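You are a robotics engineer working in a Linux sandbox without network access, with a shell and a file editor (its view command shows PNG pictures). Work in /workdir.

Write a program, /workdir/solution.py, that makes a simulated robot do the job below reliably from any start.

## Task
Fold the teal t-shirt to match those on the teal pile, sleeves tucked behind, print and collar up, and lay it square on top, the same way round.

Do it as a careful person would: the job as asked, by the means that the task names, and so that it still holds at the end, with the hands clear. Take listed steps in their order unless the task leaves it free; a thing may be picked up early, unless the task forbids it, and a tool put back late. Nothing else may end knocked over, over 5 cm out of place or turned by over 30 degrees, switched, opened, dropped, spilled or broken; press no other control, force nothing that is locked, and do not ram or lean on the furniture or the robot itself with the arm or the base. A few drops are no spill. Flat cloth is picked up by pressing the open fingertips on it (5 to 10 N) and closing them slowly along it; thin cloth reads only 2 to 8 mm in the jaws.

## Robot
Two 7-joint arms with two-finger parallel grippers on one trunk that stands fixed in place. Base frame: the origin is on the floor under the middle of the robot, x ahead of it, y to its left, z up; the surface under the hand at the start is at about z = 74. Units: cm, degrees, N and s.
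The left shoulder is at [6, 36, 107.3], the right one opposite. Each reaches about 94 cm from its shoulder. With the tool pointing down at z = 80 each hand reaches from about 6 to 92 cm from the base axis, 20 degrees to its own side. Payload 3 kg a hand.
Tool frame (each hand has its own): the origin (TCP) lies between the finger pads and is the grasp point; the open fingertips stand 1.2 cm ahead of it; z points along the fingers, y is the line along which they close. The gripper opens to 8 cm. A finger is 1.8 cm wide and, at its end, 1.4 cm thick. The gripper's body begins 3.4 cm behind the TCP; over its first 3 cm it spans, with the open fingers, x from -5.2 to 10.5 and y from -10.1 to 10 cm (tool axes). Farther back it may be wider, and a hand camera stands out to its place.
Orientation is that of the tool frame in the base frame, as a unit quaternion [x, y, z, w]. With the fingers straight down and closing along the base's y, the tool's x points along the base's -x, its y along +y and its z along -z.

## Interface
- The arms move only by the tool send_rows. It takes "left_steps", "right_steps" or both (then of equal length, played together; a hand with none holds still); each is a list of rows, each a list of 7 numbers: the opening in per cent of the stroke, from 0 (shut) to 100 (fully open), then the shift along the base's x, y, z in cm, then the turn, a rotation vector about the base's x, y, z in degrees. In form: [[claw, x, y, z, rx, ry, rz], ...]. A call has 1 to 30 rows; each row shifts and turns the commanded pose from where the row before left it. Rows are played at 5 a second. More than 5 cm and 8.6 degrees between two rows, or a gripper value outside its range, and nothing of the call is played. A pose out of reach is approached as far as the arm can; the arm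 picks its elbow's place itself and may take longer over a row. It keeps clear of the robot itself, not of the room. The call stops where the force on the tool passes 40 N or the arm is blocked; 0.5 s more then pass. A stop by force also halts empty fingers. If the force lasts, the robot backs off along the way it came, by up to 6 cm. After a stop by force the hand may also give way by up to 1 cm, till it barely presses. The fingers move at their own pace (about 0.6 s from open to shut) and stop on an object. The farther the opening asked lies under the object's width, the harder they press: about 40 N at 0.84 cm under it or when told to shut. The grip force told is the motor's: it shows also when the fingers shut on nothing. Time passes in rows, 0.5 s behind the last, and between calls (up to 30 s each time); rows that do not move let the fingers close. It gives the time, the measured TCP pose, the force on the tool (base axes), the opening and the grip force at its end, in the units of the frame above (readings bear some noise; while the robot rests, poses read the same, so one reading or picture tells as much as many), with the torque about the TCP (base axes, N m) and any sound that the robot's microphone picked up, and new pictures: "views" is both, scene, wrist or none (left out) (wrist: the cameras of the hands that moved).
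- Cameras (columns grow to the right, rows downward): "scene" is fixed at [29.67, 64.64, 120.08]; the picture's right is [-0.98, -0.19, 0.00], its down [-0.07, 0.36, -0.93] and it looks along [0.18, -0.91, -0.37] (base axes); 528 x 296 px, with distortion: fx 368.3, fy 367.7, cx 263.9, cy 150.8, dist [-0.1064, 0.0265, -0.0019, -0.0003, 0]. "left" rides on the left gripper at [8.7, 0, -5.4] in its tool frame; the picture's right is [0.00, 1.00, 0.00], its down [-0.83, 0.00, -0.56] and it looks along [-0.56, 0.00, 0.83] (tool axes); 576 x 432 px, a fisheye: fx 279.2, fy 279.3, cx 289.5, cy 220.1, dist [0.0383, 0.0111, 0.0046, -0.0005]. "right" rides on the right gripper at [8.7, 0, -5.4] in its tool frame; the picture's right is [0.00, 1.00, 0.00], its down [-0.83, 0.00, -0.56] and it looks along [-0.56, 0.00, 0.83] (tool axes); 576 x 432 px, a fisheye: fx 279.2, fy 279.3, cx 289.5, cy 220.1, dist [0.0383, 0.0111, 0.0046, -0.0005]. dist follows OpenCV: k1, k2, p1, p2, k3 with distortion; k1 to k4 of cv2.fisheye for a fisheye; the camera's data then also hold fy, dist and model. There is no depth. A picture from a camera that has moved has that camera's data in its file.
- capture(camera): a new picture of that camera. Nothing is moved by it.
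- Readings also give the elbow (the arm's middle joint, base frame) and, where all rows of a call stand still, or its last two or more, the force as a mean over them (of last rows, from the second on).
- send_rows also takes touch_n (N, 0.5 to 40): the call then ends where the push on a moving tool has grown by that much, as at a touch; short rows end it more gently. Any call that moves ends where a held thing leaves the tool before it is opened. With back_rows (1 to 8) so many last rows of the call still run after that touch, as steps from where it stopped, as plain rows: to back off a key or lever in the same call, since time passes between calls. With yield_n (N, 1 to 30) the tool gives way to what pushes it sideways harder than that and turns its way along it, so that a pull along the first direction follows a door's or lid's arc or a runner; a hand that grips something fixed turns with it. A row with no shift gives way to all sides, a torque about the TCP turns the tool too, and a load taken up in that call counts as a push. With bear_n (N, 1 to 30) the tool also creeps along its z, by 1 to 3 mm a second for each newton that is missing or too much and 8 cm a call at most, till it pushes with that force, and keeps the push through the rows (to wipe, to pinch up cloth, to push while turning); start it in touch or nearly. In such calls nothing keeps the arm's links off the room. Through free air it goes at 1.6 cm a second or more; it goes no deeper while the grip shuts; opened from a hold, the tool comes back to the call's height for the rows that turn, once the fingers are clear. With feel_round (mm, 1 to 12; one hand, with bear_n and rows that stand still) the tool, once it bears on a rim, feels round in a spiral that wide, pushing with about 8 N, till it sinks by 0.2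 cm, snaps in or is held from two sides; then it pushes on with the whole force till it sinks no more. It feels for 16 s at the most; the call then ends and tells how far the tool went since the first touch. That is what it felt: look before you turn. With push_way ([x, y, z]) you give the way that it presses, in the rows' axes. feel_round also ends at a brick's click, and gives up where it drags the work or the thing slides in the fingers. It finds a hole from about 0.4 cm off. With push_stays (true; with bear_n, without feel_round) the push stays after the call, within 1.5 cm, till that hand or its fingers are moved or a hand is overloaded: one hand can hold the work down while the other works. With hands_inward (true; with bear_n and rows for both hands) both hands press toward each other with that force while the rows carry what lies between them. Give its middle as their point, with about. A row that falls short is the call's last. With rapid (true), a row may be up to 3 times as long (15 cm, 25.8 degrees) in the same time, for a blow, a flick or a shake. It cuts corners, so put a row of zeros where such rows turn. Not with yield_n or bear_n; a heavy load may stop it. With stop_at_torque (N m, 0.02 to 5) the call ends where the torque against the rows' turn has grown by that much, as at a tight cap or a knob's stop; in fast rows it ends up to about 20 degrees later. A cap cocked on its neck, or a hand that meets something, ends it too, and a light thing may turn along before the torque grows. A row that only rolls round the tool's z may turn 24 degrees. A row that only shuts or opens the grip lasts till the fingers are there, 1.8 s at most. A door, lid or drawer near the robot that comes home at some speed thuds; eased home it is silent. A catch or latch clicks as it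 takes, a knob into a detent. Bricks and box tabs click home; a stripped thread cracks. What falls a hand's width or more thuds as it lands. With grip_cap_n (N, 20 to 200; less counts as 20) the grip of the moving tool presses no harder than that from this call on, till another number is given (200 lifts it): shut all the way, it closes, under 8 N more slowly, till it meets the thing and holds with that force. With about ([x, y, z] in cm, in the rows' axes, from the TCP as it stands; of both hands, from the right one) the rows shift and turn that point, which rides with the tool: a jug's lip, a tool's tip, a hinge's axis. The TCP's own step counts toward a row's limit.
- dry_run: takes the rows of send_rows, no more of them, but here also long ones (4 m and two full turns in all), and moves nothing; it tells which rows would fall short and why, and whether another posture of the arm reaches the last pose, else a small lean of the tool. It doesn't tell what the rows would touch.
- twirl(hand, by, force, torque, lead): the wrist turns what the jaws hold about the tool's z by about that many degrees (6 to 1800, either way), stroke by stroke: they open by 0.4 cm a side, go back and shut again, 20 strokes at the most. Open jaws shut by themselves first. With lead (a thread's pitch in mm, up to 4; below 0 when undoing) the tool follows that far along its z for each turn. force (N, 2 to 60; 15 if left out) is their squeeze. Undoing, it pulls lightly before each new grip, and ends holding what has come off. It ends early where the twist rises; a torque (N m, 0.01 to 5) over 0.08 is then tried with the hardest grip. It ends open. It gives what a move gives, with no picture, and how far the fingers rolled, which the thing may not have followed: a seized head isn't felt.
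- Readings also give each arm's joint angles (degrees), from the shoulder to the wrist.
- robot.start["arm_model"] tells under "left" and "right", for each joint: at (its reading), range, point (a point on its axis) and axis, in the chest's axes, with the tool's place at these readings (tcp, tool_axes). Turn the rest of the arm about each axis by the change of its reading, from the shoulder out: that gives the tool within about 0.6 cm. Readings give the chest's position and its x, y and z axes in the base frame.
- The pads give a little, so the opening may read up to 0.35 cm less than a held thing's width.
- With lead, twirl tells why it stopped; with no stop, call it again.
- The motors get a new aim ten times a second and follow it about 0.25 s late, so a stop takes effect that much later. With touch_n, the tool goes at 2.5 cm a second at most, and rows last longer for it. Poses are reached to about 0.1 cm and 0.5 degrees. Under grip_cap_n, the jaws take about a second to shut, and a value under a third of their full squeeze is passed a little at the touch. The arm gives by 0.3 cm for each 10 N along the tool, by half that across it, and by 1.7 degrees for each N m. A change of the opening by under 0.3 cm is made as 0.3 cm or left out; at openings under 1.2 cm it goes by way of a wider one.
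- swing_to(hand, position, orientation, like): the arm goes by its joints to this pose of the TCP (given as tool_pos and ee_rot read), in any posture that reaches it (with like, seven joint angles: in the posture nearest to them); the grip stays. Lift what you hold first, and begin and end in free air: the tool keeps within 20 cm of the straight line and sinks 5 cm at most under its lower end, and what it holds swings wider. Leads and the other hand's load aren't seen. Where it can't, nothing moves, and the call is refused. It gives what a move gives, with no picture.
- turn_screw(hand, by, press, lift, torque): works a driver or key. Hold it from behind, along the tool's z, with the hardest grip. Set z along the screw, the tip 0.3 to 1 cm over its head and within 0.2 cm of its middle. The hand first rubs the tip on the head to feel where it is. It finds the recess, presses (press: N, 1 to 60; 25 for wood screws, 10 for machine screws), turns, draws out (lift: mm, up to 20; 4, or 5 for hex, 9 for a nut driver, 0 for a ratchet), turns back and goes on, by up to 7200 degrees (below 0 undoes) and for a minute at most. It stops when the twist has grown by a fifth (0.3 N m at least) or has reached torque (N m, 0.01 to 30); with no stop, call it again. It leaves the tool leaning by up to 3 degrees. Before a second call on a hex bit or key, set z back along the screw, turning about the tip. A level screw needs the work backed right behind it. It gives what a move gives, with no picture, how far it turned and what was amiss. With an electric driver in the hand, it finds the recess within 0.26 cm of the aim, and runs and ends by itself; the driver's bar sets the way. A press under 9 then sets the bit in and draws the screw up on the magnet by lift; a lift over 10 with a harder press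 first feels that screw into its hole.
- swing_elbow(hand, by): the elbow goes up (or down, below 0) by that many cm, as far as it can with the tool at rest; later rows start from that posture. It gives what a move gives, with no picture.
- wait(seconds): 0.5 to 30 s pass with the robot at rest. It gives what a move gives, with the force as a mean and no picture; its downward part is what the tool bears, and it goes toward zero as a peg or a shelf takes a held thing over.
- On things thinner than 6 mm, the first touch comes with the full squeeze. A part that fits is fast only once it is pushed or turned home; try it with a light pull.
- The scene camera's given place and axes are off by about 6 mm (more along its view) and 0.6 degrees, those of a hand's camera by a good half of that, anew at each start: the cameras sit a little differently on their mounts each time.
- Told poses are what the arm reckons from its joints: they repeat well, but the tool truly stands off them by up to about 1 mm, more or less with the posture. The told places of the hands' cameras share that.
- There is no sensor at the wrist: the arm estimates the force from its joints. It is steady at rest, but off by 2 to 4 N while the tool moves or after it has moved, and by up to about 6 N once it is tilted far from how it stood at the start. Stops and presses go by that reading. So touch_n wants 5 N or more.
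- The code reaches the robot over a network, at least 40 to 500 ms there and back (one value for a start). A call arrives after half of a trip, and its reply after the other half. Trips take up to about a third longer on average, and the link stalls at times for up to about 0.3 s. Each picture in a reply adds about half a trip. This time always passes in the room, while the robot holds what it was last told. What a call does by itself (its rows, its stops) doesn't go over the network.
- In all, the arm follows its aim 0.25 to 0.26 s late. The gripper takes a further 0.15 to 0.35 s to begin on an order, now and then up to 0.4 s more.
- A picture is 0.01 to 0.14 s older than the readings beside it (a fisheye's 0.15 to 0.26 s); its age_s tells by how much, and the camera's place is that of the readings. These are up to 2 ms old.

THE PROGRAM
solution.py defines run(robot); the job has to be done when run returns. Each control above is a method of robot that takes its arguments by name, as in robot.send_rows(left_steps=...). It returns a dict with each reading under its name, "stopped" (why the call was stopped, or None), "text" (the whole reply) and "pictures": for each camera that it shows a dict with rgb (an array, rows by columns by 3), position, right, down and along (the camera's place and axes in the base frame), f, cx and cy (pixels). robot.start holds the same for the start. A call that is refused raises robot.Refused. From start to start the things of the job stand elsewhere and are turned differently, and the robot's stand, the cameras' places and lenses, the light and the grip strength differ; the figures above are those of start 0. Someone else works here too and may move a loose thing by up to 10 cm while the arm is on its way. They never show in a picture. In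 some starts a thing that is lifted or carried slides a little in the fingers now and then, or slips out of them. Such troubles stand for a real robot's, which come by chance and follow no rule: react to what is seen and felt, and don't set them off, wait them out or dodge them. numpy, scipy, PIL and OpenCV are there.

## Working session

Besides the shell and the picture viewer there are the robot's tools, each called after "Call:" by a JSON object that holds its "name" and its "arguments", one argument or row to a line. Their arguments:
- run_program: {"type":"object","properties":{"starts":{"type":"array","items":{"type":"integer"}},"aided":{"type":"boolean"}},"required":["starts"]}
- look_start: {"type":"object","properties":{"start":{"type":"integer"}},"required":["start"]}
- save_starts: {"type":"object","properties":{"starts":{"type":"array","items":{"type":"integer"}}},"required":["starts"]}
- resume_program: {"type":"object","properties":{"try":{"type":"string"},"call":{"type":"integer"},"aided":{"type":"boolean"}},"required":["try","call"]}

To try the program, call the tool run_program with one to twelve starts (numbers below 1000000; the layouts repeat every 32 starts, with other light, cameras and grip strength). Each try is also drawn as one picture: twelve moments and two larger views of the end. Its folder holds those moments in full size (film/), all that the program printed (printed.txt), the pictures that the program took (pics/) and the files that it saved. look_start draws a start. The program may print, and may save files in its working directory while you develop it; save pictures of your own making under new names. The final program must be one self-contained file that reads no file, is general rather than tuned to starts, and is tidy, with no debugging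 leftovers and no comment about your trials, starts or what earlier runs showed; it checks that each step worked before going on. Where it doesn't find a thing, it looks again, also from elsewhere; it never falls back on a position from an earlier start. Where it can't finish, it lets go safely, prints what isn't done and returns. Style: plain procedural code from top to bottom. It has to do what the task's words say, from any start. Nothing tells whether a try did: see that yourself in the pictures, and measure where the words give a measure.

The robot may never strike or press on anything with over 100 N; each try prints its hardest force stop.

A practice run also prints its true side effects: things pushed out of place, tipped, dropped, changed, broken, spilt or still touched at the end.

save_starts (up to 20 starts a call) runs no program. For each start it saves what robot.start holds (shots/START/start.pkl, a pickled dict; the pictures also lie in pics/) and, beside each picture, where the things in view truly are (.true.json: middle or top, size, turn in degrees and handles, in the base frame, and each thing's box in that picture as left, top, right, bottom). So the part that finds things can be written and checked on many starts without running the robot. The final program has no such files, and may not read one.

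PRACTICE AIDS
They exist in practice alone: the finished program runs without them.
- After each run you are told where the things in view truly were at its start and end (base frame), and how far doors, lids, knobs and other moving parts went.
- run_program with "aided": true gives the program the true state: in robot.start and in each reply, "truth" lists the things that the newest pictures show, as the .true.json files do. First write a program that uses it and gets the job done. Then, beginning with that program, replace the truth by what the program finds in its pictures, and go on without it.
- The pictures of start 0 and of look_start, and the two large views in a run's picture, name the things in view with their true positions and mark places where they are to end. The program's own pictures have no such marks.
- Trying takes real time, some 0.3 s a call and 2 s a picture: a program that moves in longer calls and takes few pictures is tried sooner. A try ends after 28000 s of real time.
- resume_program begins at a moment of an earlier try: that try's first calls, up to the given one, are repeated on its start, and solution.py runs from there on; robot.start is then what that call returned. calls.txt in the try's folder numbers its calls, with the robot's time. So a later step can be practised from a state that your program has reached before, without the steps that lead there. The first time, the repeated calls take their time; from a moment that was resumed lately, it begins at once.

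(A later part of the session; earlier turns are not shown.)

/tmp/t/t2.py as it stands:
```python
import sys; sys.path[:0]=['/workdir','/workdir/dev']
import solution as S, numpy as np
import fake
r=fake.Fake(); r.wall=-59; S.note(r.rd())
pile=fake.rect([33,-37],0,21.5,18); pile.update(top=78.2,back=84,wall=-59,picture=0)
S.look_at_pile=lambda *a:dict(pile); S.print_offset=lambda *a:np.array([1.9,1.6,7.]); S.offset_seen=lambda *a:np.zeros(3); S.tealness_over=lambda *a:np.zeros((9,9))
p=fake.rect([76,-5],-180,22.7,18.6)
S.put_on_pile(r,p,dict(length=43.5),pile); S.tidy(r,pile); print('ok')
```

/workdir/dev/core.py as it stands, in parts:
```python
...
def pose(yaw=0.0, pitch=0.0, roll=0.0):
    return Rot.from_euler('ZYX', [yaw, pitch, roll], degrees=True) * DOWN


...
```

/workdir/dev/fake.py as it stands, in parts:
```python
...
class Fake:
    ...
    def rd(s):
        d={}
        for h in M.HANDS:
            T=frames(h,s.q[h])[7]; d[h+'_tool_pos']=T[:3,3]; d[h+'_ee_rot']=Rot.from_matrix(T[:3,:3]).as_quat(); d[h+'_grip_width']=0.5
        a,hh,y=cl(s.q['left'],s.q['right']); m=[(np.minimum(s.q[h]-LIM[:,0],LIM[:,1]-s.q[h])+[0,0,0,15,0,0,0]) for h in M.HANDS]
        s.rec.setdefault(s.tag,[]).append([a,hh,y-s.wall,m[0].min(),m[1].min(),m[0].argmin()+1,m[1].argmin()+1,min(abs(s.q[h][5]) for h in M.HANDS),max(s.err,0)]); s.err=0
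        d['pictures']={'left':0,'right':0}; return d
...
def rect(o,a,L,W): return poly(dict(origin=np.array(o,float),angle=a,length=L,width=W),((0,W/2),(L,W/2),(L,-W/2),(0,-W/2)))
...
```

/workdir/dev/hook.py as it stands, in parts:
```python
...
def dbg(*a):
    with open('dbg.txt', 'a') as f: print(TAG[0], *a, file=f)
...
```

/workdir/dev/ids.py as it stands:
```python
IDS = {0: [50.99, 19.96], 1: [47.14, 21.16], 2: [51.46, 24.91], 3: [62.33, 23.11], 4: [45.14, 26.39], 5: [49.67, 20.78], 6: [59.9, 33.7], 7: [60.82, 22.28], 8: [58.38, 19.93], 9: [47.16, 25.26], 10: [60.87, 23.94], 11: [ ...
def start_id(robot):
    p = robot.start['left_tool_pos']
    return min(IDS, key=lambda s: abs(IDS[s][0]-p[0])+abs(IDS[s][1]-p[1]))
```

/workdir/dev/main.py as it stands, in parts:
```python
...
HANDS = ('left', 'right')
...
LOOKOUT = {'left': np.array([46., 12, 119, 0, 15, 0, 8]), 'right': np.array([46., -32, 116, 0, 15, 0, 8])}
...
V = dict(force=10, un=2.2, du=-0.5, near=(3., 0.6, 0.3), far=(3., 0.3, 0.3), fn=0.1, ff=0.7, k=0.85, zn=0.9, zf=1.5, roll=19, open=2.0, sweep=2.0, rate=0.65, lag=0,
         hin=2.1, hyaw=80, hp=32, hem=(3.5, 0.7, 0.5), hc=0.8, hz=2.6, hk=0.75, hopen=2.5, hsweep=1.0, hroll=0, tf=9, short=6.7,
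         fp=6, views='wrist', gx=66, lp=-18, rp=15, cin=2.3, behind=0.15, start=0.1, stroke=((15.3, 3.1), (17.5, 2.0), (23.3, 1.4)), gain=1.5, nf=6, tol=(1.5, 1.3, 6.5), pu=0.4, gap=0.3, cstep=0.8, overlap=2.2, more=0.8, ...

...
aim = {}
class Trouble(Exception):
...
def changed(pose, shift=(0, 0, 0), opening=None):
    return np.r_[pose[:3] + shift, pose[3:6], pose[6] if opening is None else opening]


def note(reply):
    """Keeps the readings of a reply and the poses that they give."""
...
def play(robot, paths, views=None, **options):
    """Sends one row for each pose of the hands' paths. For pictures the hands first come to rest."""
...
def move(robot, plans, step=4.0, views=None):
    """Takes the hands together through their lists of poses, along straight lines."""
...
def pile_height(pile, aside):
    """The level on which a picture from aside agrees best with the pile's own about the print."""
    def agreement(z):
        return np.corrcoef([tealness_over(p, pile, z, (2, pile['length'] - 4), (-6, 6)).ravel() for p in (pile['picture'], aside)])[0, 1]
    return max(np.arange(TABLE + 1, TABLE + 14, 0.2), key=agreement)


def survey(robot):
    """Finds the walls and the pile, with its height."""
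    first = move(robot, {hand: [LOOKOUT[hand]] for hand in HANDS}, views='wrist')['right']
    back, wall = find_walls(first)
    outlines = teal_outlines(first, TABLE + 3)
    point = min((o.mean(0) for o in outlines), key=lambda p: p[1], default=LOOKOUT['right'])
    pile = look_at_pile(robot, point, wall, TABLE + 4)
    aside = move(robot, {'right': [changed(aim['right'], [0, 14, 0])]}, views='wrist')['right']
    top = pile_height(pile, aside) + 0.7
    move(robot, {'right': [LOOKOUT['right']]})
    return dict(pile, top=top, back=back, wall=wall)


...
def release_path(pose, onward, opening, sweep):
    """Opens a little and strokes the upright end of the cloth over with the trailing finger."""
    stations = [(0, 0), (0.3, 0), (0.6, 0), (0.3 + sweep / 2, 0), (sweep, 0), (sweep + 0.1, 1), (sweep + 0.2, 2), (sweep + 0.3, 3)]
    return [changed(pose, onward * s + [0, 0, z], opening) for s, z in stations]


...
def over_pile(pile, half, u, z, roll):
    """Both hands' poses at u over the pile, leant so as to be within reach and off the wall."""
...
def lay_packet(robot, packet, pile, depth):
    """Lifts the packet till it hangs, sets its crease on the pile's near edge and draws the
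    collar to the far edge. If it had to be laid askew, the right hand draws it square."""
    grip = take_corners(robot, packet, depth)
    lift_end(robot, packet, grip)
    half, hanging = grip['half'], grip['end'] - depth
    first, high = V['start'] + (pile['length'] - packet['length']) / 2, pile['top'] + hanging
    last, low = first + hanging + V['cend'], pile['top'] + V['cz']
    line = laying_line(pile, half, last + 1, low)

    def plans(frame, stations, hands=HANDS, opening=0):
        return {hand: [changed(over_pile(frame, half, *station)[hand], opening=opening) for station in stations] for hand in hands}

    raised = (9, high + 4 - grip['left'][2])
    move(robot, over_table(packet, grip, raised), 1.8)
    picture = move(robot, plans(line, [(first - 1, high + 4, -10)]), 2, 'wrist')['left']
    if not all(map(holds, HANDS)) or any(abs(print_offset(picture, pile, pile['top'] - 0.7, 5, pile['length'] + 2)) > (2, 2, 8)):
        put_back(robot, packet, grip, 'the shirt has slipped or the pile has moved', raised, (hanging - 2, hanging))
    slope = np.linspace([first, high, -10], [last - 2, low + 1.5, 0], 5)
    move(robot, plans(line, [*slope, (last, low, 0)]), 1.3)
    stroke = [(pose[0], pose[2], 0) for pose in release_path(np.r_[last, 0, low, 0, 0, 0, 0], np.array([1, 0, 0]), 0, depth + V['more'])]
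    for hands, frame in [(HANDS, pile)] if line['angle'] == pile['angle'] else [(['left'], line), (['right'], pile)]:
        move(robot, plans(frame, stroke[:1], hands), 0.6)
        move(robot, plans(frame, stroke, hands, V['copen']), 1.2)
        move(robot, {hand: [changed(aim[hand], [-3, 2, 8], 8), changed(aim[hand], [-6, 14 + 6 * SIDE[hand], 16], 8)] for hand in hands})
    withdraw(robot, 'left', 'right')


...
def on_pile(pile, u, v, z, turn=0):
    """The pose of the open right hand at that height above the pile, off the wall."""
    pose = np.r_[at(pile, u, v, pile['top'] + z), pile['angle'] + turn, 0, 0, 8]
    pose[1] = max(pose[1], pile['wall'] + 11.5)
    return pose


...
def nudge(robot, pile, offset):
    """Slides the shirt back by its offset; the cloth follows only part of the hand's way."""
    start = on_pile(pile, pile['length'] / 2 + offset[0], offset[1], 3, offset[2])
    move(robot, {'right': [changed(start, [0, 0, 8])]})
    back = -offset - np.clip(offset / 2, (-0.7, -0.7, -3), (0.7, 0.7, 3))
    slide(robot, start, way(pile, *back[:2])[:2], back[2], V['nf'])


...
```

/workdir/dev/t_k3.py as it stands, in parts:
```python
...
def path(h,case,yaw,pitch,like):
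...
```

View /workdir/pics/m.png

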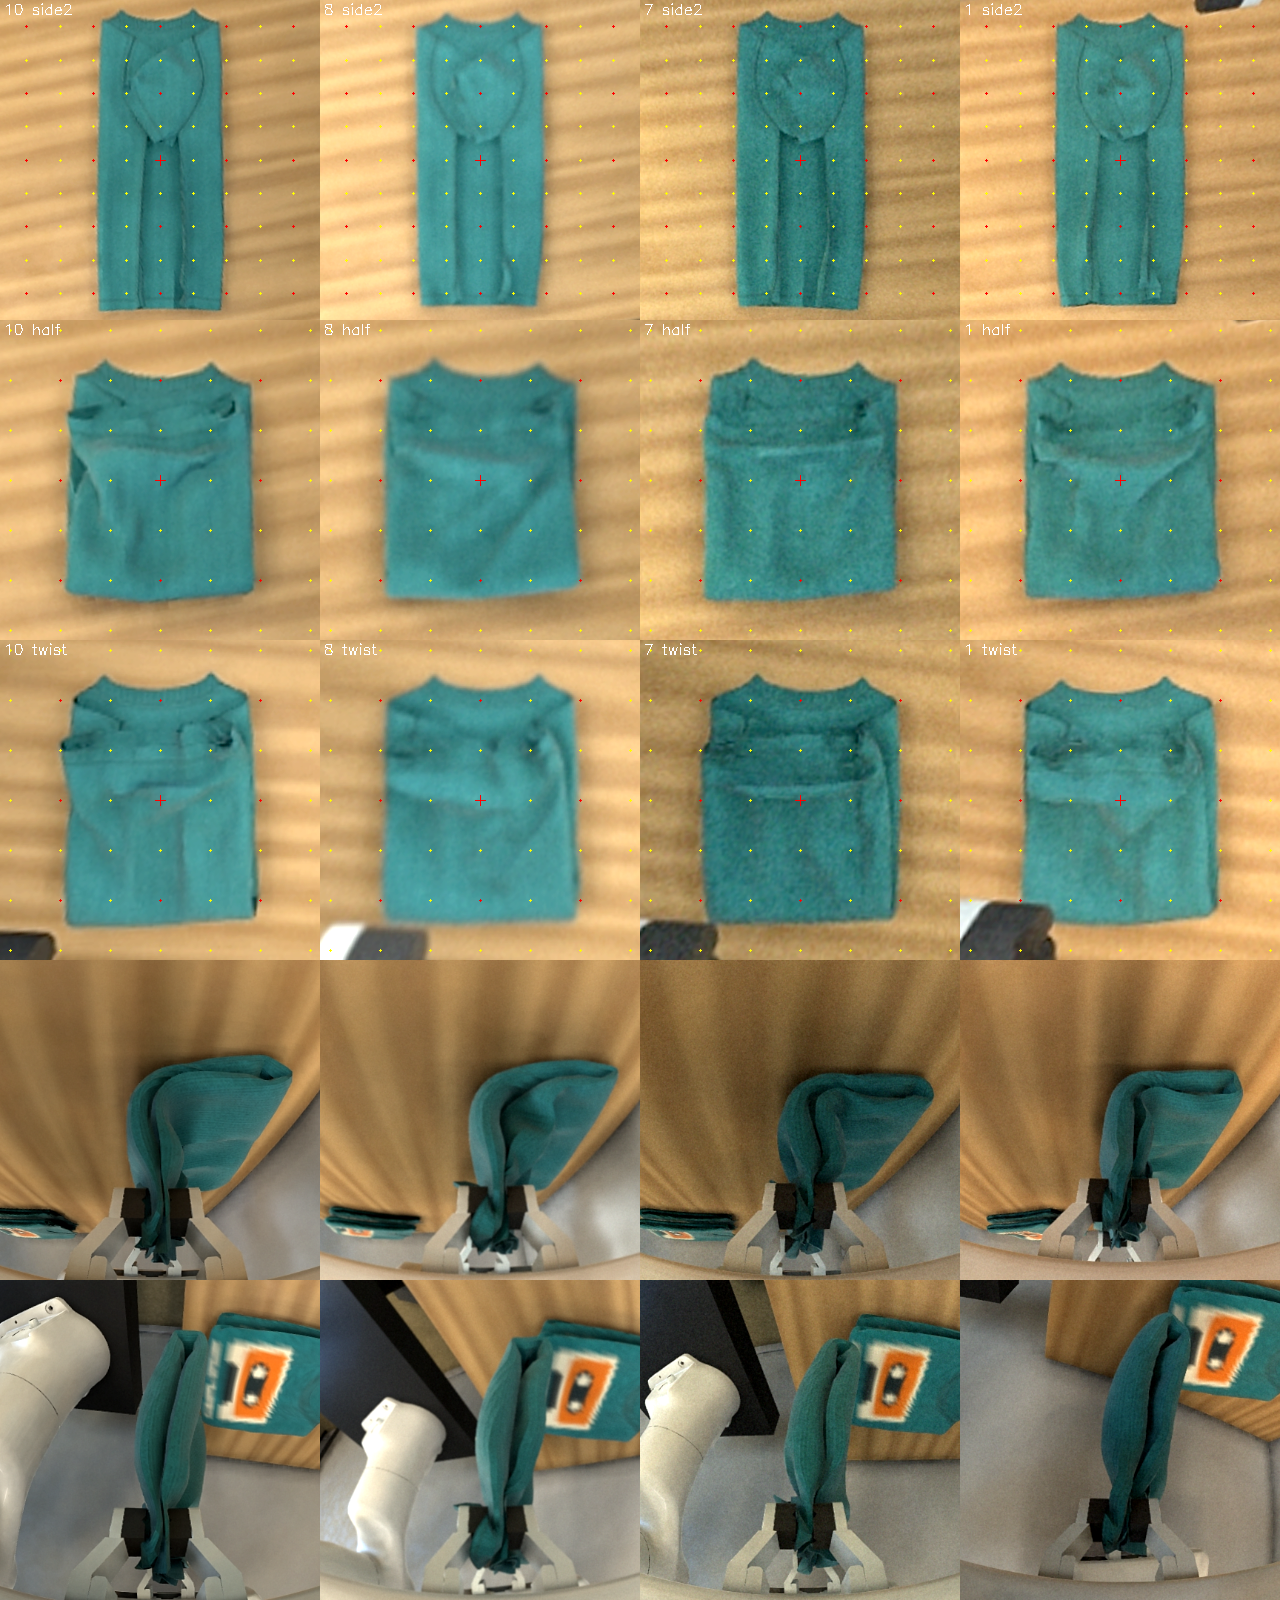

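```bash
cd /workdir/dev; cp main.py main_v8.py; python - <<'E'
s=open('main.py').read()
def rep(a,b):
    global s
    assert s.count(a)==1,a
    s=s.replace(a,b)
rep("lag=0","lag=1, wide=5.0")
rep("""    stroke = [(pose[0], pose[2], 0) for pose in release_path(np.r_[last, 0, low, 0, 0, 0, 0], np.array([1, 0, 0]), 0, depth + V['more'])]
""","""    past = last + depth + V['more'] + (V['wide'] - V['copen']) / 2
""")
rep("""        move(robot, plans(frame, stroke[:1], hands), 0.6)
        move(robot, plans(frame, stroke, hands, V['copen']), 1.2)
""","""        move(robot, plans(frame, [(last, low, 0, 0)], hands), 0.6)
        move(robot, plans(frame, [(last, low, 0, V['copen']), (last + 0.3, low, 0, V['copen']), *[(last + 0.6 * k, low, 0, V['wide']) for k in (1, 2, 3)], (past, low, 0, V['wide']), (past + 0.3, low + 3, 0, V['wide'])], hands), 1.0)
""")
rep("""    def plans(frame, stations, hands=HANDS, opening=0):
        return {hand: [changed(over_pile(frame, half, *station)[hand], opening=opening) for station in stations] for hand in hands}
""","""    def plans(frame, stations, hands=HANDS):
        return {hand: [changed(over_pile(frame, half, u, z, roll)[hand], opening=opening) for u, z, roll, opening in stations] for hand in hands}
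""")
rep("[(first - 1, high + 4, -10)]","[(first - 1, high + 4, -10, 0)]")
rep("np.linspace([first, high, -10], [last - 2, low + 1.5, 0], 5)","np.linspace([first, high, -10, 0], [last - 2, low + 1.5, 0, 0], 5)")
rep("[*slope, (last, low, 0)]","[*slope, (last, low, 0, 0)]")
rep("""    top = pile_height(pile, aside) + 0.7
    move(robot, {'right': [LOOKOUT['right']]})
    return dict(pile, top=top, back=back, wall=wall)
""","""    pile.update(top=pile_height(pile, aside) + 0.7, back=back, wall=wall)
    move(robot, {'right': [on_pile(pile, pile['length'] / 2, 0, z) for z in (10, 3)]})
    move(robot, {'right': [on_pile(pile, pile['length'] / 2, 0, 1.2)]}, 1)
    play(robot, {'right': [aim['right']] * 9}, bear_n=6)
    dbg('felt', round(pile['top'], 1), round(aim['right'][2], 2))
    pile['top'] = aim['right'][2] + V['give']
    move(robot, {'right': [changed(aim['right'], [0, 0, 10]), LOOKOUT['right']]})
    return pile
""")
rep("wide=5.0","wide=5.0, give=0.1")
rep("stroke=((15.3, 3.1), (17.5, 2.0), (23.3, 1.4))","stroke=((15.3, 3.5), (17.5, 2.5), (23.3, 1.8))")
rep("back = -offset - np.clip(offset / 2, (-0.7, -0.7, -3), (0.7, 0.7, 3))","back = -np.clip(1.4 * offset, (-2.2, -2.2, -14), (2.2, 2.2, 14))")
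rep("start=0.1","start=0.2"); rep("cend=0.0","cend=0.2")
open('main.py','w').write(s)
E
cat > v.py <<'E'
VARIANTS = {}
for _s in (8, 4, 15, 12): VARIANTS[_s] = dict(cz=1.8)
for _s in (10, 13, 11, 6): VARIANTS[_s] = dict(cz=2.5)
for _s in (0, 2, 3, 14): VARIANTS[_s] = dict(cz=2.9, wide=4.0)
E
cat main.py ids.py v.py hook.py > ../solution.py; cd /tmp/t; python t2.py; cat > t3.py <<'E'
import sys; sys.path[:0]=['/workdir','/workdir/dev']
import solution as S, numpy as np, fake
r=fake.Fake(); r.wall=-59; S.note(r.rd())
pile=fake.rect([33,-37],0,21.5,18)
S.find_walls=lambda p:(84,-59); S.teal_outlines=lambda *a:[]; S.look_at_pile=lambda *a:dict(pile); S.pile_height=lambda *a:77.5
print(S.survey(r).keys())
E
python t3.py
```

```text
ok
dict_keys(['origin', 'angle', 'length', 'width', 'outline', 'top', 'back', 'wall'])
```

Call:
{"name": "run_program", "arguments": {
  "starts": [8,4,15,12,10,13,11,6,0,2,3,14],
  "aided": true
}}

```text
start 8: the program ran to its end; ended at 239 s after 85 calls; force stops 0; side effects: none; picture: runs/023_start8/film.png
truly, at the start (base frame, cm): teal band t-shirt middle [54.3, 1.5, 74.2], its own corners (two of the hem, then the upper outer ends) [[28.6, -10.9, 74.2], [34.4, 21.9, 74.2], [70.0, 24.4, 74.3], [61.2, -25.4, 74.3]], the middle of its top edge [74.3, -2.0, 74.2], 100% lying open; folded teal t-shirt middle [42.8, -37.0, 77.1], turned -114.0 degrees; folded teal t-shirt middle [43.7, -36.6, 75.0], turned -117.0 degrees; cleaning caddy middle [45.6, 49.0, 75.3], turned -90.0 degrees
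truly, at the end (base frame, cm): teal band t-shirt middle [45.8, -37.4, 79.1], its own corners (two of the hem, then the upper outer ends) [[54.0, -39.9, 79.0], [49.3, -44.1, 78.8], [51.5, -36.8, 79.6], [46.3, -42.4, 79.2]], the middle of its top edge [53.4, -43.4, 74.9], 28% lying open; folded teal t-shirt middle [42.8, -37.0, 77.1], turned -115.0 degrees; folded teal t-shirt middle [43.7, -36.6, 75.0], turned -117.0 degrees
Not done, the shirt does not lie folded on the pile: the shirt does not lie square on the pile

start 4: the program ran to its end; ended at 256 s after 80 calls; force stops 0; side effects: none; picture: runs/023_start4/film.png
truly, at the start (base frame, cm): teal band t-shirt middle [59.2, 11.0, 74.2], its own corners (two of the hem, then the upper outer ends) [[32.1, 2.1, 74.2], [42.1, 33.9, 74.2], [77.7, 31.7, 74.3], [62.6, -16.5, 74.3]], the middle of its top edge [78.5, 5.0, 74.2], 100% lying open; folded teal t-shirt middle [51.9, -34.7, 77.1], turned -106.0 degrees; folded teal t-shirt middle [52.9, -34.6, 75.0], turned -109.0 degrees; cleaning caddy middle [50.5, 54.0, 75.3], turned -90.0 degrees
truly, at the end (base frame, cm): teal band t-shirt middle [52.6, -33.6, 79.4], its own corners (two of the hem, then the upper outer ends) [[60.4, -34.4, 79.2], [59.6, -41.5, 78.8], [55.3, -30.8, 79.4], [53.8, -37.3, 78.7]], the middle of its top edge [62.5, -38.8, 78.9], 28% lying open; folded teal t-shirt middle [52.0, -34.7, 77.1], turned -106.0 degrees; folded teal t-shirt middle [52.9, -34.6, 75.0], turned -109.0 degrees

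start 15: the program ran to its end; ended at 221 s after 69 calls; force stops 1, the hardest at 40 N; side effects: none; picture: runs/023_start15/film.png
truly, at the start (base frame, cm): teal band t-shirt middle [52.6, 9.0, 74.2], its own corners (two of the hem, then the upper outer ends) [[31.4, -10.1, 74.2], [27.8, 23.1, 74.2], [61.3, 35.3, 74.3], [66.7, -14.9, 74.3]], the middle of its top edge [72.8, 11.1, 74.2], 100% lying open; folded teal t-shirt middle [44.1, -34.3, 77.1], turned -99.0 degrees; folded teal t-shirt middle [45.1, -34.6, 75.0], turned -101.0 degrees; cleaning caddy middle [45.6, 54.0, 75.3], turned -90.0 degrees
truly, at the end (base frame, cm): teal band t-shirt middle [42.9, -34.4, 79.4], its own corners (two of the hem, then the upper outer ends) [[52.3, -31.7, 79.2], [50.2, -37.8, 79.2], [46.4, -29.4, 79.5], [43.4, -38.7, 79.4]], the middle of its top edge [53.2, -37.0, 79.1], 27% lying open; folded teal t-shirt middle [44.1, -34.3, 77.1], turned -99.0 degrees; folded teal t-shirt middle [45.1, -34.6, 75.0], turned -101.0 degrees

start 12: the program ran to its end; ended at 213 s after 67 calls; force stops 0; side effects: none; picture: runs/023_start12/film.png
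truly, at the start (base frame, cm): teal band t-shirt middle [48.7, 5.1, 74.2], its own corners (two of the hem, then the upper outer ends) [[26.1, -12.2, 74.2], [25.1, 21.1, 74.2], [59.4, 30.7, 74.3], [60.9, -19.7, 74.3]], the middle of its top edge [69.0, 5.7, 74.2], 100% lying open; cleaning caddy middle [45.5, 49.0, 75.3], turned -90.0 degrees; folded teal t-shirt middle [43.9, -39.9, 77.1], turned -79.0 degrees; folded teal t-shirt middle [45.0, -38.6, 75.0], turned -82.0 degrees
truly, at the end (base frame, cm): teal band t-shirt middle [42.9, -40.9, 79.5], its own corners (two of the hem, then the upper outer ends) [[51.1, -35.3, 79.2], [52.3, -41.5, 79.0], [43.6, -35.9, 80.7], [44.1, -45.2, 79.1]], the middle of its top edge [53.6, -38.5, 78.8], 26% lying open; folded teal t-shirt middle [43.9, -39.9, 77.1], turned -79.0 degrees; folded teal t-shirt middle [45.0, -38.6, 75.0], turned -82.0 degrees

start 10: the program ran to its end; ended at 205 s after 69 calls; force stops 0; side effects: none; picture: runs/023_start10/film.png
truly, at the start (base frame, cm): teal band t-shirt middle [53.9, 6.6, 74.2], its own corners (two of the hem, then the upper outer ends) [[27.7, -4.8, 74.2], [34.8, 27.8, 74.2], [70.5, 28.8, 74.3], [59.7, -20.5, 74.3]], the middle of its top edge [73.7, 2.3, 74.2], 100% lying open; folded teal t-shirt middle [38.8, -37.0, 77.1], turned -86.0 degrees; folded teal t-shirt middle [40.0, -36.3, 75.0], turned -89.0 degrees; cleaning caddy middle [45.5, 49.0, 75.3], turned -90.0 degrees
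truly, at the end (base frame, cm): teal band t-shirt middle [38.5, -37.2, 79.4], its own corners (two of the hem, then the upper outer ends) [[47.7, -33.6, 79.9], [48.4, -39.2, 79.5], [40.0, -32.5, 79.4], [41.4, -42.1, 79.1]], the middle of its top edge [48.8, -37.6, 79.9], 26% lying open; folded teal t-shirt middle [38.8, -37.0, 77.1], turned -86.0 degrees; folded teal t-shirt middle [40.0, -36.3, 75.0], turned -89.0 degrees

start 13: the program ran to its end; ended at 236 s after 77 calls; force stops 0; side effects: none; picture: runs/023_start13/film.png
truly, at the start (base frame, cm): teal band t-shirt middle [53.0, 0.6, 74.2], its own corners (two of the hem, then the upper outer ends) [[29.7, -15.8, 74.2], [30.1, 17.5, 74.2], [64.8, 25.7, 74.3], [64.2, -24.8, 74.3]], the middle of its top edge [73.3, 0.3, 74.2], 100% lying open; cleaning caddy middle [50.6, 44.0, 75.3], turned -90.0 degrees; folded teal t-shirt middle [52.0, -49.9, 77.1], turned -80.0 degrees; folded teal t-shirt middle [53.1, -48.7, 75.0], turned -83.0 degrees
truly, at the end (base frame, cm): teal band t-shirt middle [52.4, -50.0, 79.3], its own corners (two of the hem, then the upper outer ends) [[61.3, -46.0, 79.2], [61.4, -51.8, 79.4], [52.7, -45.5, 79.6], [55.3, -54.1, 79.1]], the middle of its top edge [62.6, -50.3, 78.7], 27% lying open; folded teal t-shirt middle [52.0, -49.9, 77.1], turned -80.0 degrees; folded teal t-shirt middle [53.1, -48.7, 75.0], turned -83.0 degrees

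start 11: the program ran to its end; ended at 213 s after 67 calls; force stops 0; side effects: none; picture: runs/023_start11/film.png
truly, at the start (base frame, cm): teal band t-shirt middle [52.3, 6.1, 74.2], its own corners (two of the hem, then the upper outer ends) [[30.0, -11.7, 74.2], [28.4, 21.6, 74.2], [62.6, 31.8, 74.3], [65.0, -18.6, 74.3]], the middle of its top edge [72.6, 7.0, 74.2], 100% lying open; folded teal t-shirt middle [43.8, -38.0, 77.1], turned -82.0 degrees; folded teal t-shirt middle [44.9, -37.0, 75.0], turned -85.0 degrees; cleaning caddy middle [45.5, 49.0, 75.3], turned -90.0 degrees
truly, at the end (base frame, cm): teal band t-shirt middle [43.4, -37.9, 79.4], its own corners (two of the hem, then the upper outer ends) [[51.6, -34.6, 79.1], [52.9, -40.3, 79.1], [45.3, -31.8, 79.6], [45.3, -42.7, 79.0]], the middle of its top edge [54.7, -36.4, 79.0], 28% lying open; folded teal t-shirt middle [43.8, -38.0, 77.1], turned -82.0 degrees; folded teal t-shirt middle [44.9, -37.0, 75.0], turned -85.0 degrees

start 6: the program ran to its end; ended at 243 s after 67 calls; force stops 0; side effects: none; picture: runs/023_start6/film.png
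truly, at the start (base frame, cm): teal band t-shirt middle [48.8, 5.6, 74.2], its own corners (two of the hem, then the upper outer ends) [[25.1, -10.3, 74.2], [26.2, 23.0, 74.2], [61.1, 30.5, 74.3], [59.5, -20.0, 74.3]], the middle of its top edge [69.1, 5.0, 74.2], 100% lying open; folded teal t-shirt middle [52.2, -35.4, 77.1], turned -84.0 degrees; folded teal t-shirt middle [53.4, -34.6, 75.0], turned -87.0 degrees; cleaning caddy middle [45.5, 54.0, 75.3], turned -90.0 degrees
truly, at the end (base frame, cm): teal band t-shirt middle [51.4, -34.8, 79.5], its own corners (two of the hem, then the upper outer ends) [[61.0, -31.2, 79.9], [61.7, -37.1, 79.1], [52.1, -28.9, 80.2], [49.8, -40.2, 79.7]], the middle of its top edge [61.8, -32.7, 79.0], 26% lying open; folded teal t-shirt middle [52.4, -35.2, 77.1], turned -83.0 degrees; folded teal t-shirt middle [53.5, -34.3, 75.0], turned -86.0 degrees

start 0: the program ran to its end; ended at 219 s after 68 calls; force stops 0; side effects: none; picture: runs/023_start0/film.png
truly, at the start (base frame, cm): teal band t-shirt middle [52.3, 1.8, 74.2], its own corners (two of the hem, then the upper outer ends) [[31.8, -18.1, 74.2], [27.0, 14.9, 74.2], [60.0, 28.5, 74.3], [67.4, -21.5, 74.3]], the middle of its top edge [72.4, 4.8, 74.2], 100% lying open; folded teal t-shirt middle [47.7, -47.4, 77.1], turned -72.0 degrees; cleaning caddy middle [45.5, 44.0, 75.3], turned -90.0 degrees; folded teal t-shirt middle [48.6, -46.3, 75.0], turned -74.0 degrees
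truly, at the end (base frame, cm): teal band t-shirt middle [47.0, -47.1, 79.4], its own corners (two of the hem, then the upper outer ends) [[55.1, -41.8, 79.2], [56.2, -46.8, 79.2], [47.1, -41.5, 79.6], [51.7, -50.8, 79.1]], the middle of its top edge [57.3, -44.3, 78.3], 27% lying open; folded teal t-shirt middle [47.7, -47.4, 77.1], turned -72.0 degrees; folded teal t-shirt middle [48.6, -46.3, 75.0], turned -74.0 degrees

start 2: the program ran to its end; ended at 212 s after 68 calls; force stops 0; side effects: none; picture: runs/023_start2/film.png
truly, at the start (base frame, cm): teal band t-shirt middle [54.9, 1.9, 74.2], its own corners (two of the hem, then the upper outer ends) [[29.5, -11.0, 74.2], [34.6, 21.9, 74.2], [70.1, 25.1, 74.3], [62.4, -24.8, 74.3]], the middle of its top edge [74.9, -1.2, 74.2], 100% lying open; folded teal t-shirt middle [44.0, -42.3, 77.1], turned -97.0 degrees; cleaning caddy middle [45.6, 49.0, 75.3], turned -90.0 degrees; folded teal t-shirt middle [45.0, -42.6, 75.0], turned -99.0 degrees
truly, at the end (base frame, cm): teal band t-shirt middle [43.1, -41.6, 79.5], its own corners (two of the hem, then the upper outer ends) [[53.9, -40.3, 79.1], [51.9, -46.3, 79.5], [43.5, -36.7, 80.2], [41.2, -45.4, 79.0]], the middle of its top edge [52.7, -42.8, 79.1], 27% lying open; folded teal t-shirt middle [44.0, -42.3, 77.1], turned -97.0 degrees; folded teal t-shirt middle [45.0, -42.6, 75.0], turned -99.0 degrees

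start 3: the program ran to its end; ended at 225 s after 68 calls; force stops 0; side effects: none; picture: runs/023_start3/film.png
truly, at the start (base frame, cm): teal band t-shirt middle [53.7, 6.5, 74.2], its own corners (two of the hem, then the upper outer ends) [[35.5, -15.5, 74.2], [27.1, 16.7, 74.2], [58.4, 33.8, 74.3], [71.2, -15.0, 74.3]], the middle of its top edge [73.3, 11.6, 74.2], 100% lying open; folded teal t-shirt middle [43.5, -38.2, 77.1], turned -103.0 degrees; folded teal t-shirt middle [44.4, -38.2, 75.0], turned -105.0 degrees; cleaning caddy middle [45.5, 49.0, 75.3], turned -90.0 degrees
truly, at the end (base frame, cm): teal band t-shirt middle [42.2, -38.1, 79.4], its own corners (two of the hem, then the upper outer ends) [[52.2, -37.3, 79.2], [51.0, -43.1, 79.2], [45.8, -33.6, 79.6], [41.3, -41.8, 78.9]], the middle of its top edge [52.6, -41.1, 78.5], 27% lying open; folded teal t-shirt middle [43.5, -38.2, 77.1], turned -103.0 degrees; folded teal t-shirt middle [44.4, -38.2, 75.0], turned -105.0 degrees

start 14: the program ran to its end; ended at 199 s after 68 calls; force stops 0; side effects: none; picture: runs/023_start14/film.png
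truly, at the start (base frame, cm): teal band t-shirt middle [51.4, 3.6, 74.2], its own corners (two of the hem, then the upper outer ends) [[28.8, -13.7, 74.2], [27.7, 19.5, 74.2], [62.0, 29.2, 74.2], [63.7, -21.2, 74.3]], the middle of its top edge [71.7, 4.3, 74.2], 100% lying open; folded teal t-shirt middle [39.3, -38.9, 77.1], turned -81.0 degrees; folded teal t-shirt middle [40.4, -37.8, 75.0], turned -83.0 degrees; cleaning caddy middle [45.5, 49.0, 75.3], turned -90.0 degrees
truly, at the end (base frame, cm): teal band t-shirt middle [38.7, -38.0, 79.6], its own corners (two of the hem, then the upper outer ends) [[48.8, -33.5, 79.7], [48.4, -40.1, 79.4], [39.8, -32.1, 80.0], [39.9, -42.8, 79.8]], the middle of its top edge [48.9, -35.6, 79.7], 25% lying open; folded teal t-shirt middle [39.3, -38.9, 77.1], turned -81.0 degrees; folded teal t-shirt middle [40.4, -37.8, 75.0], turned -83.0 degrees
```

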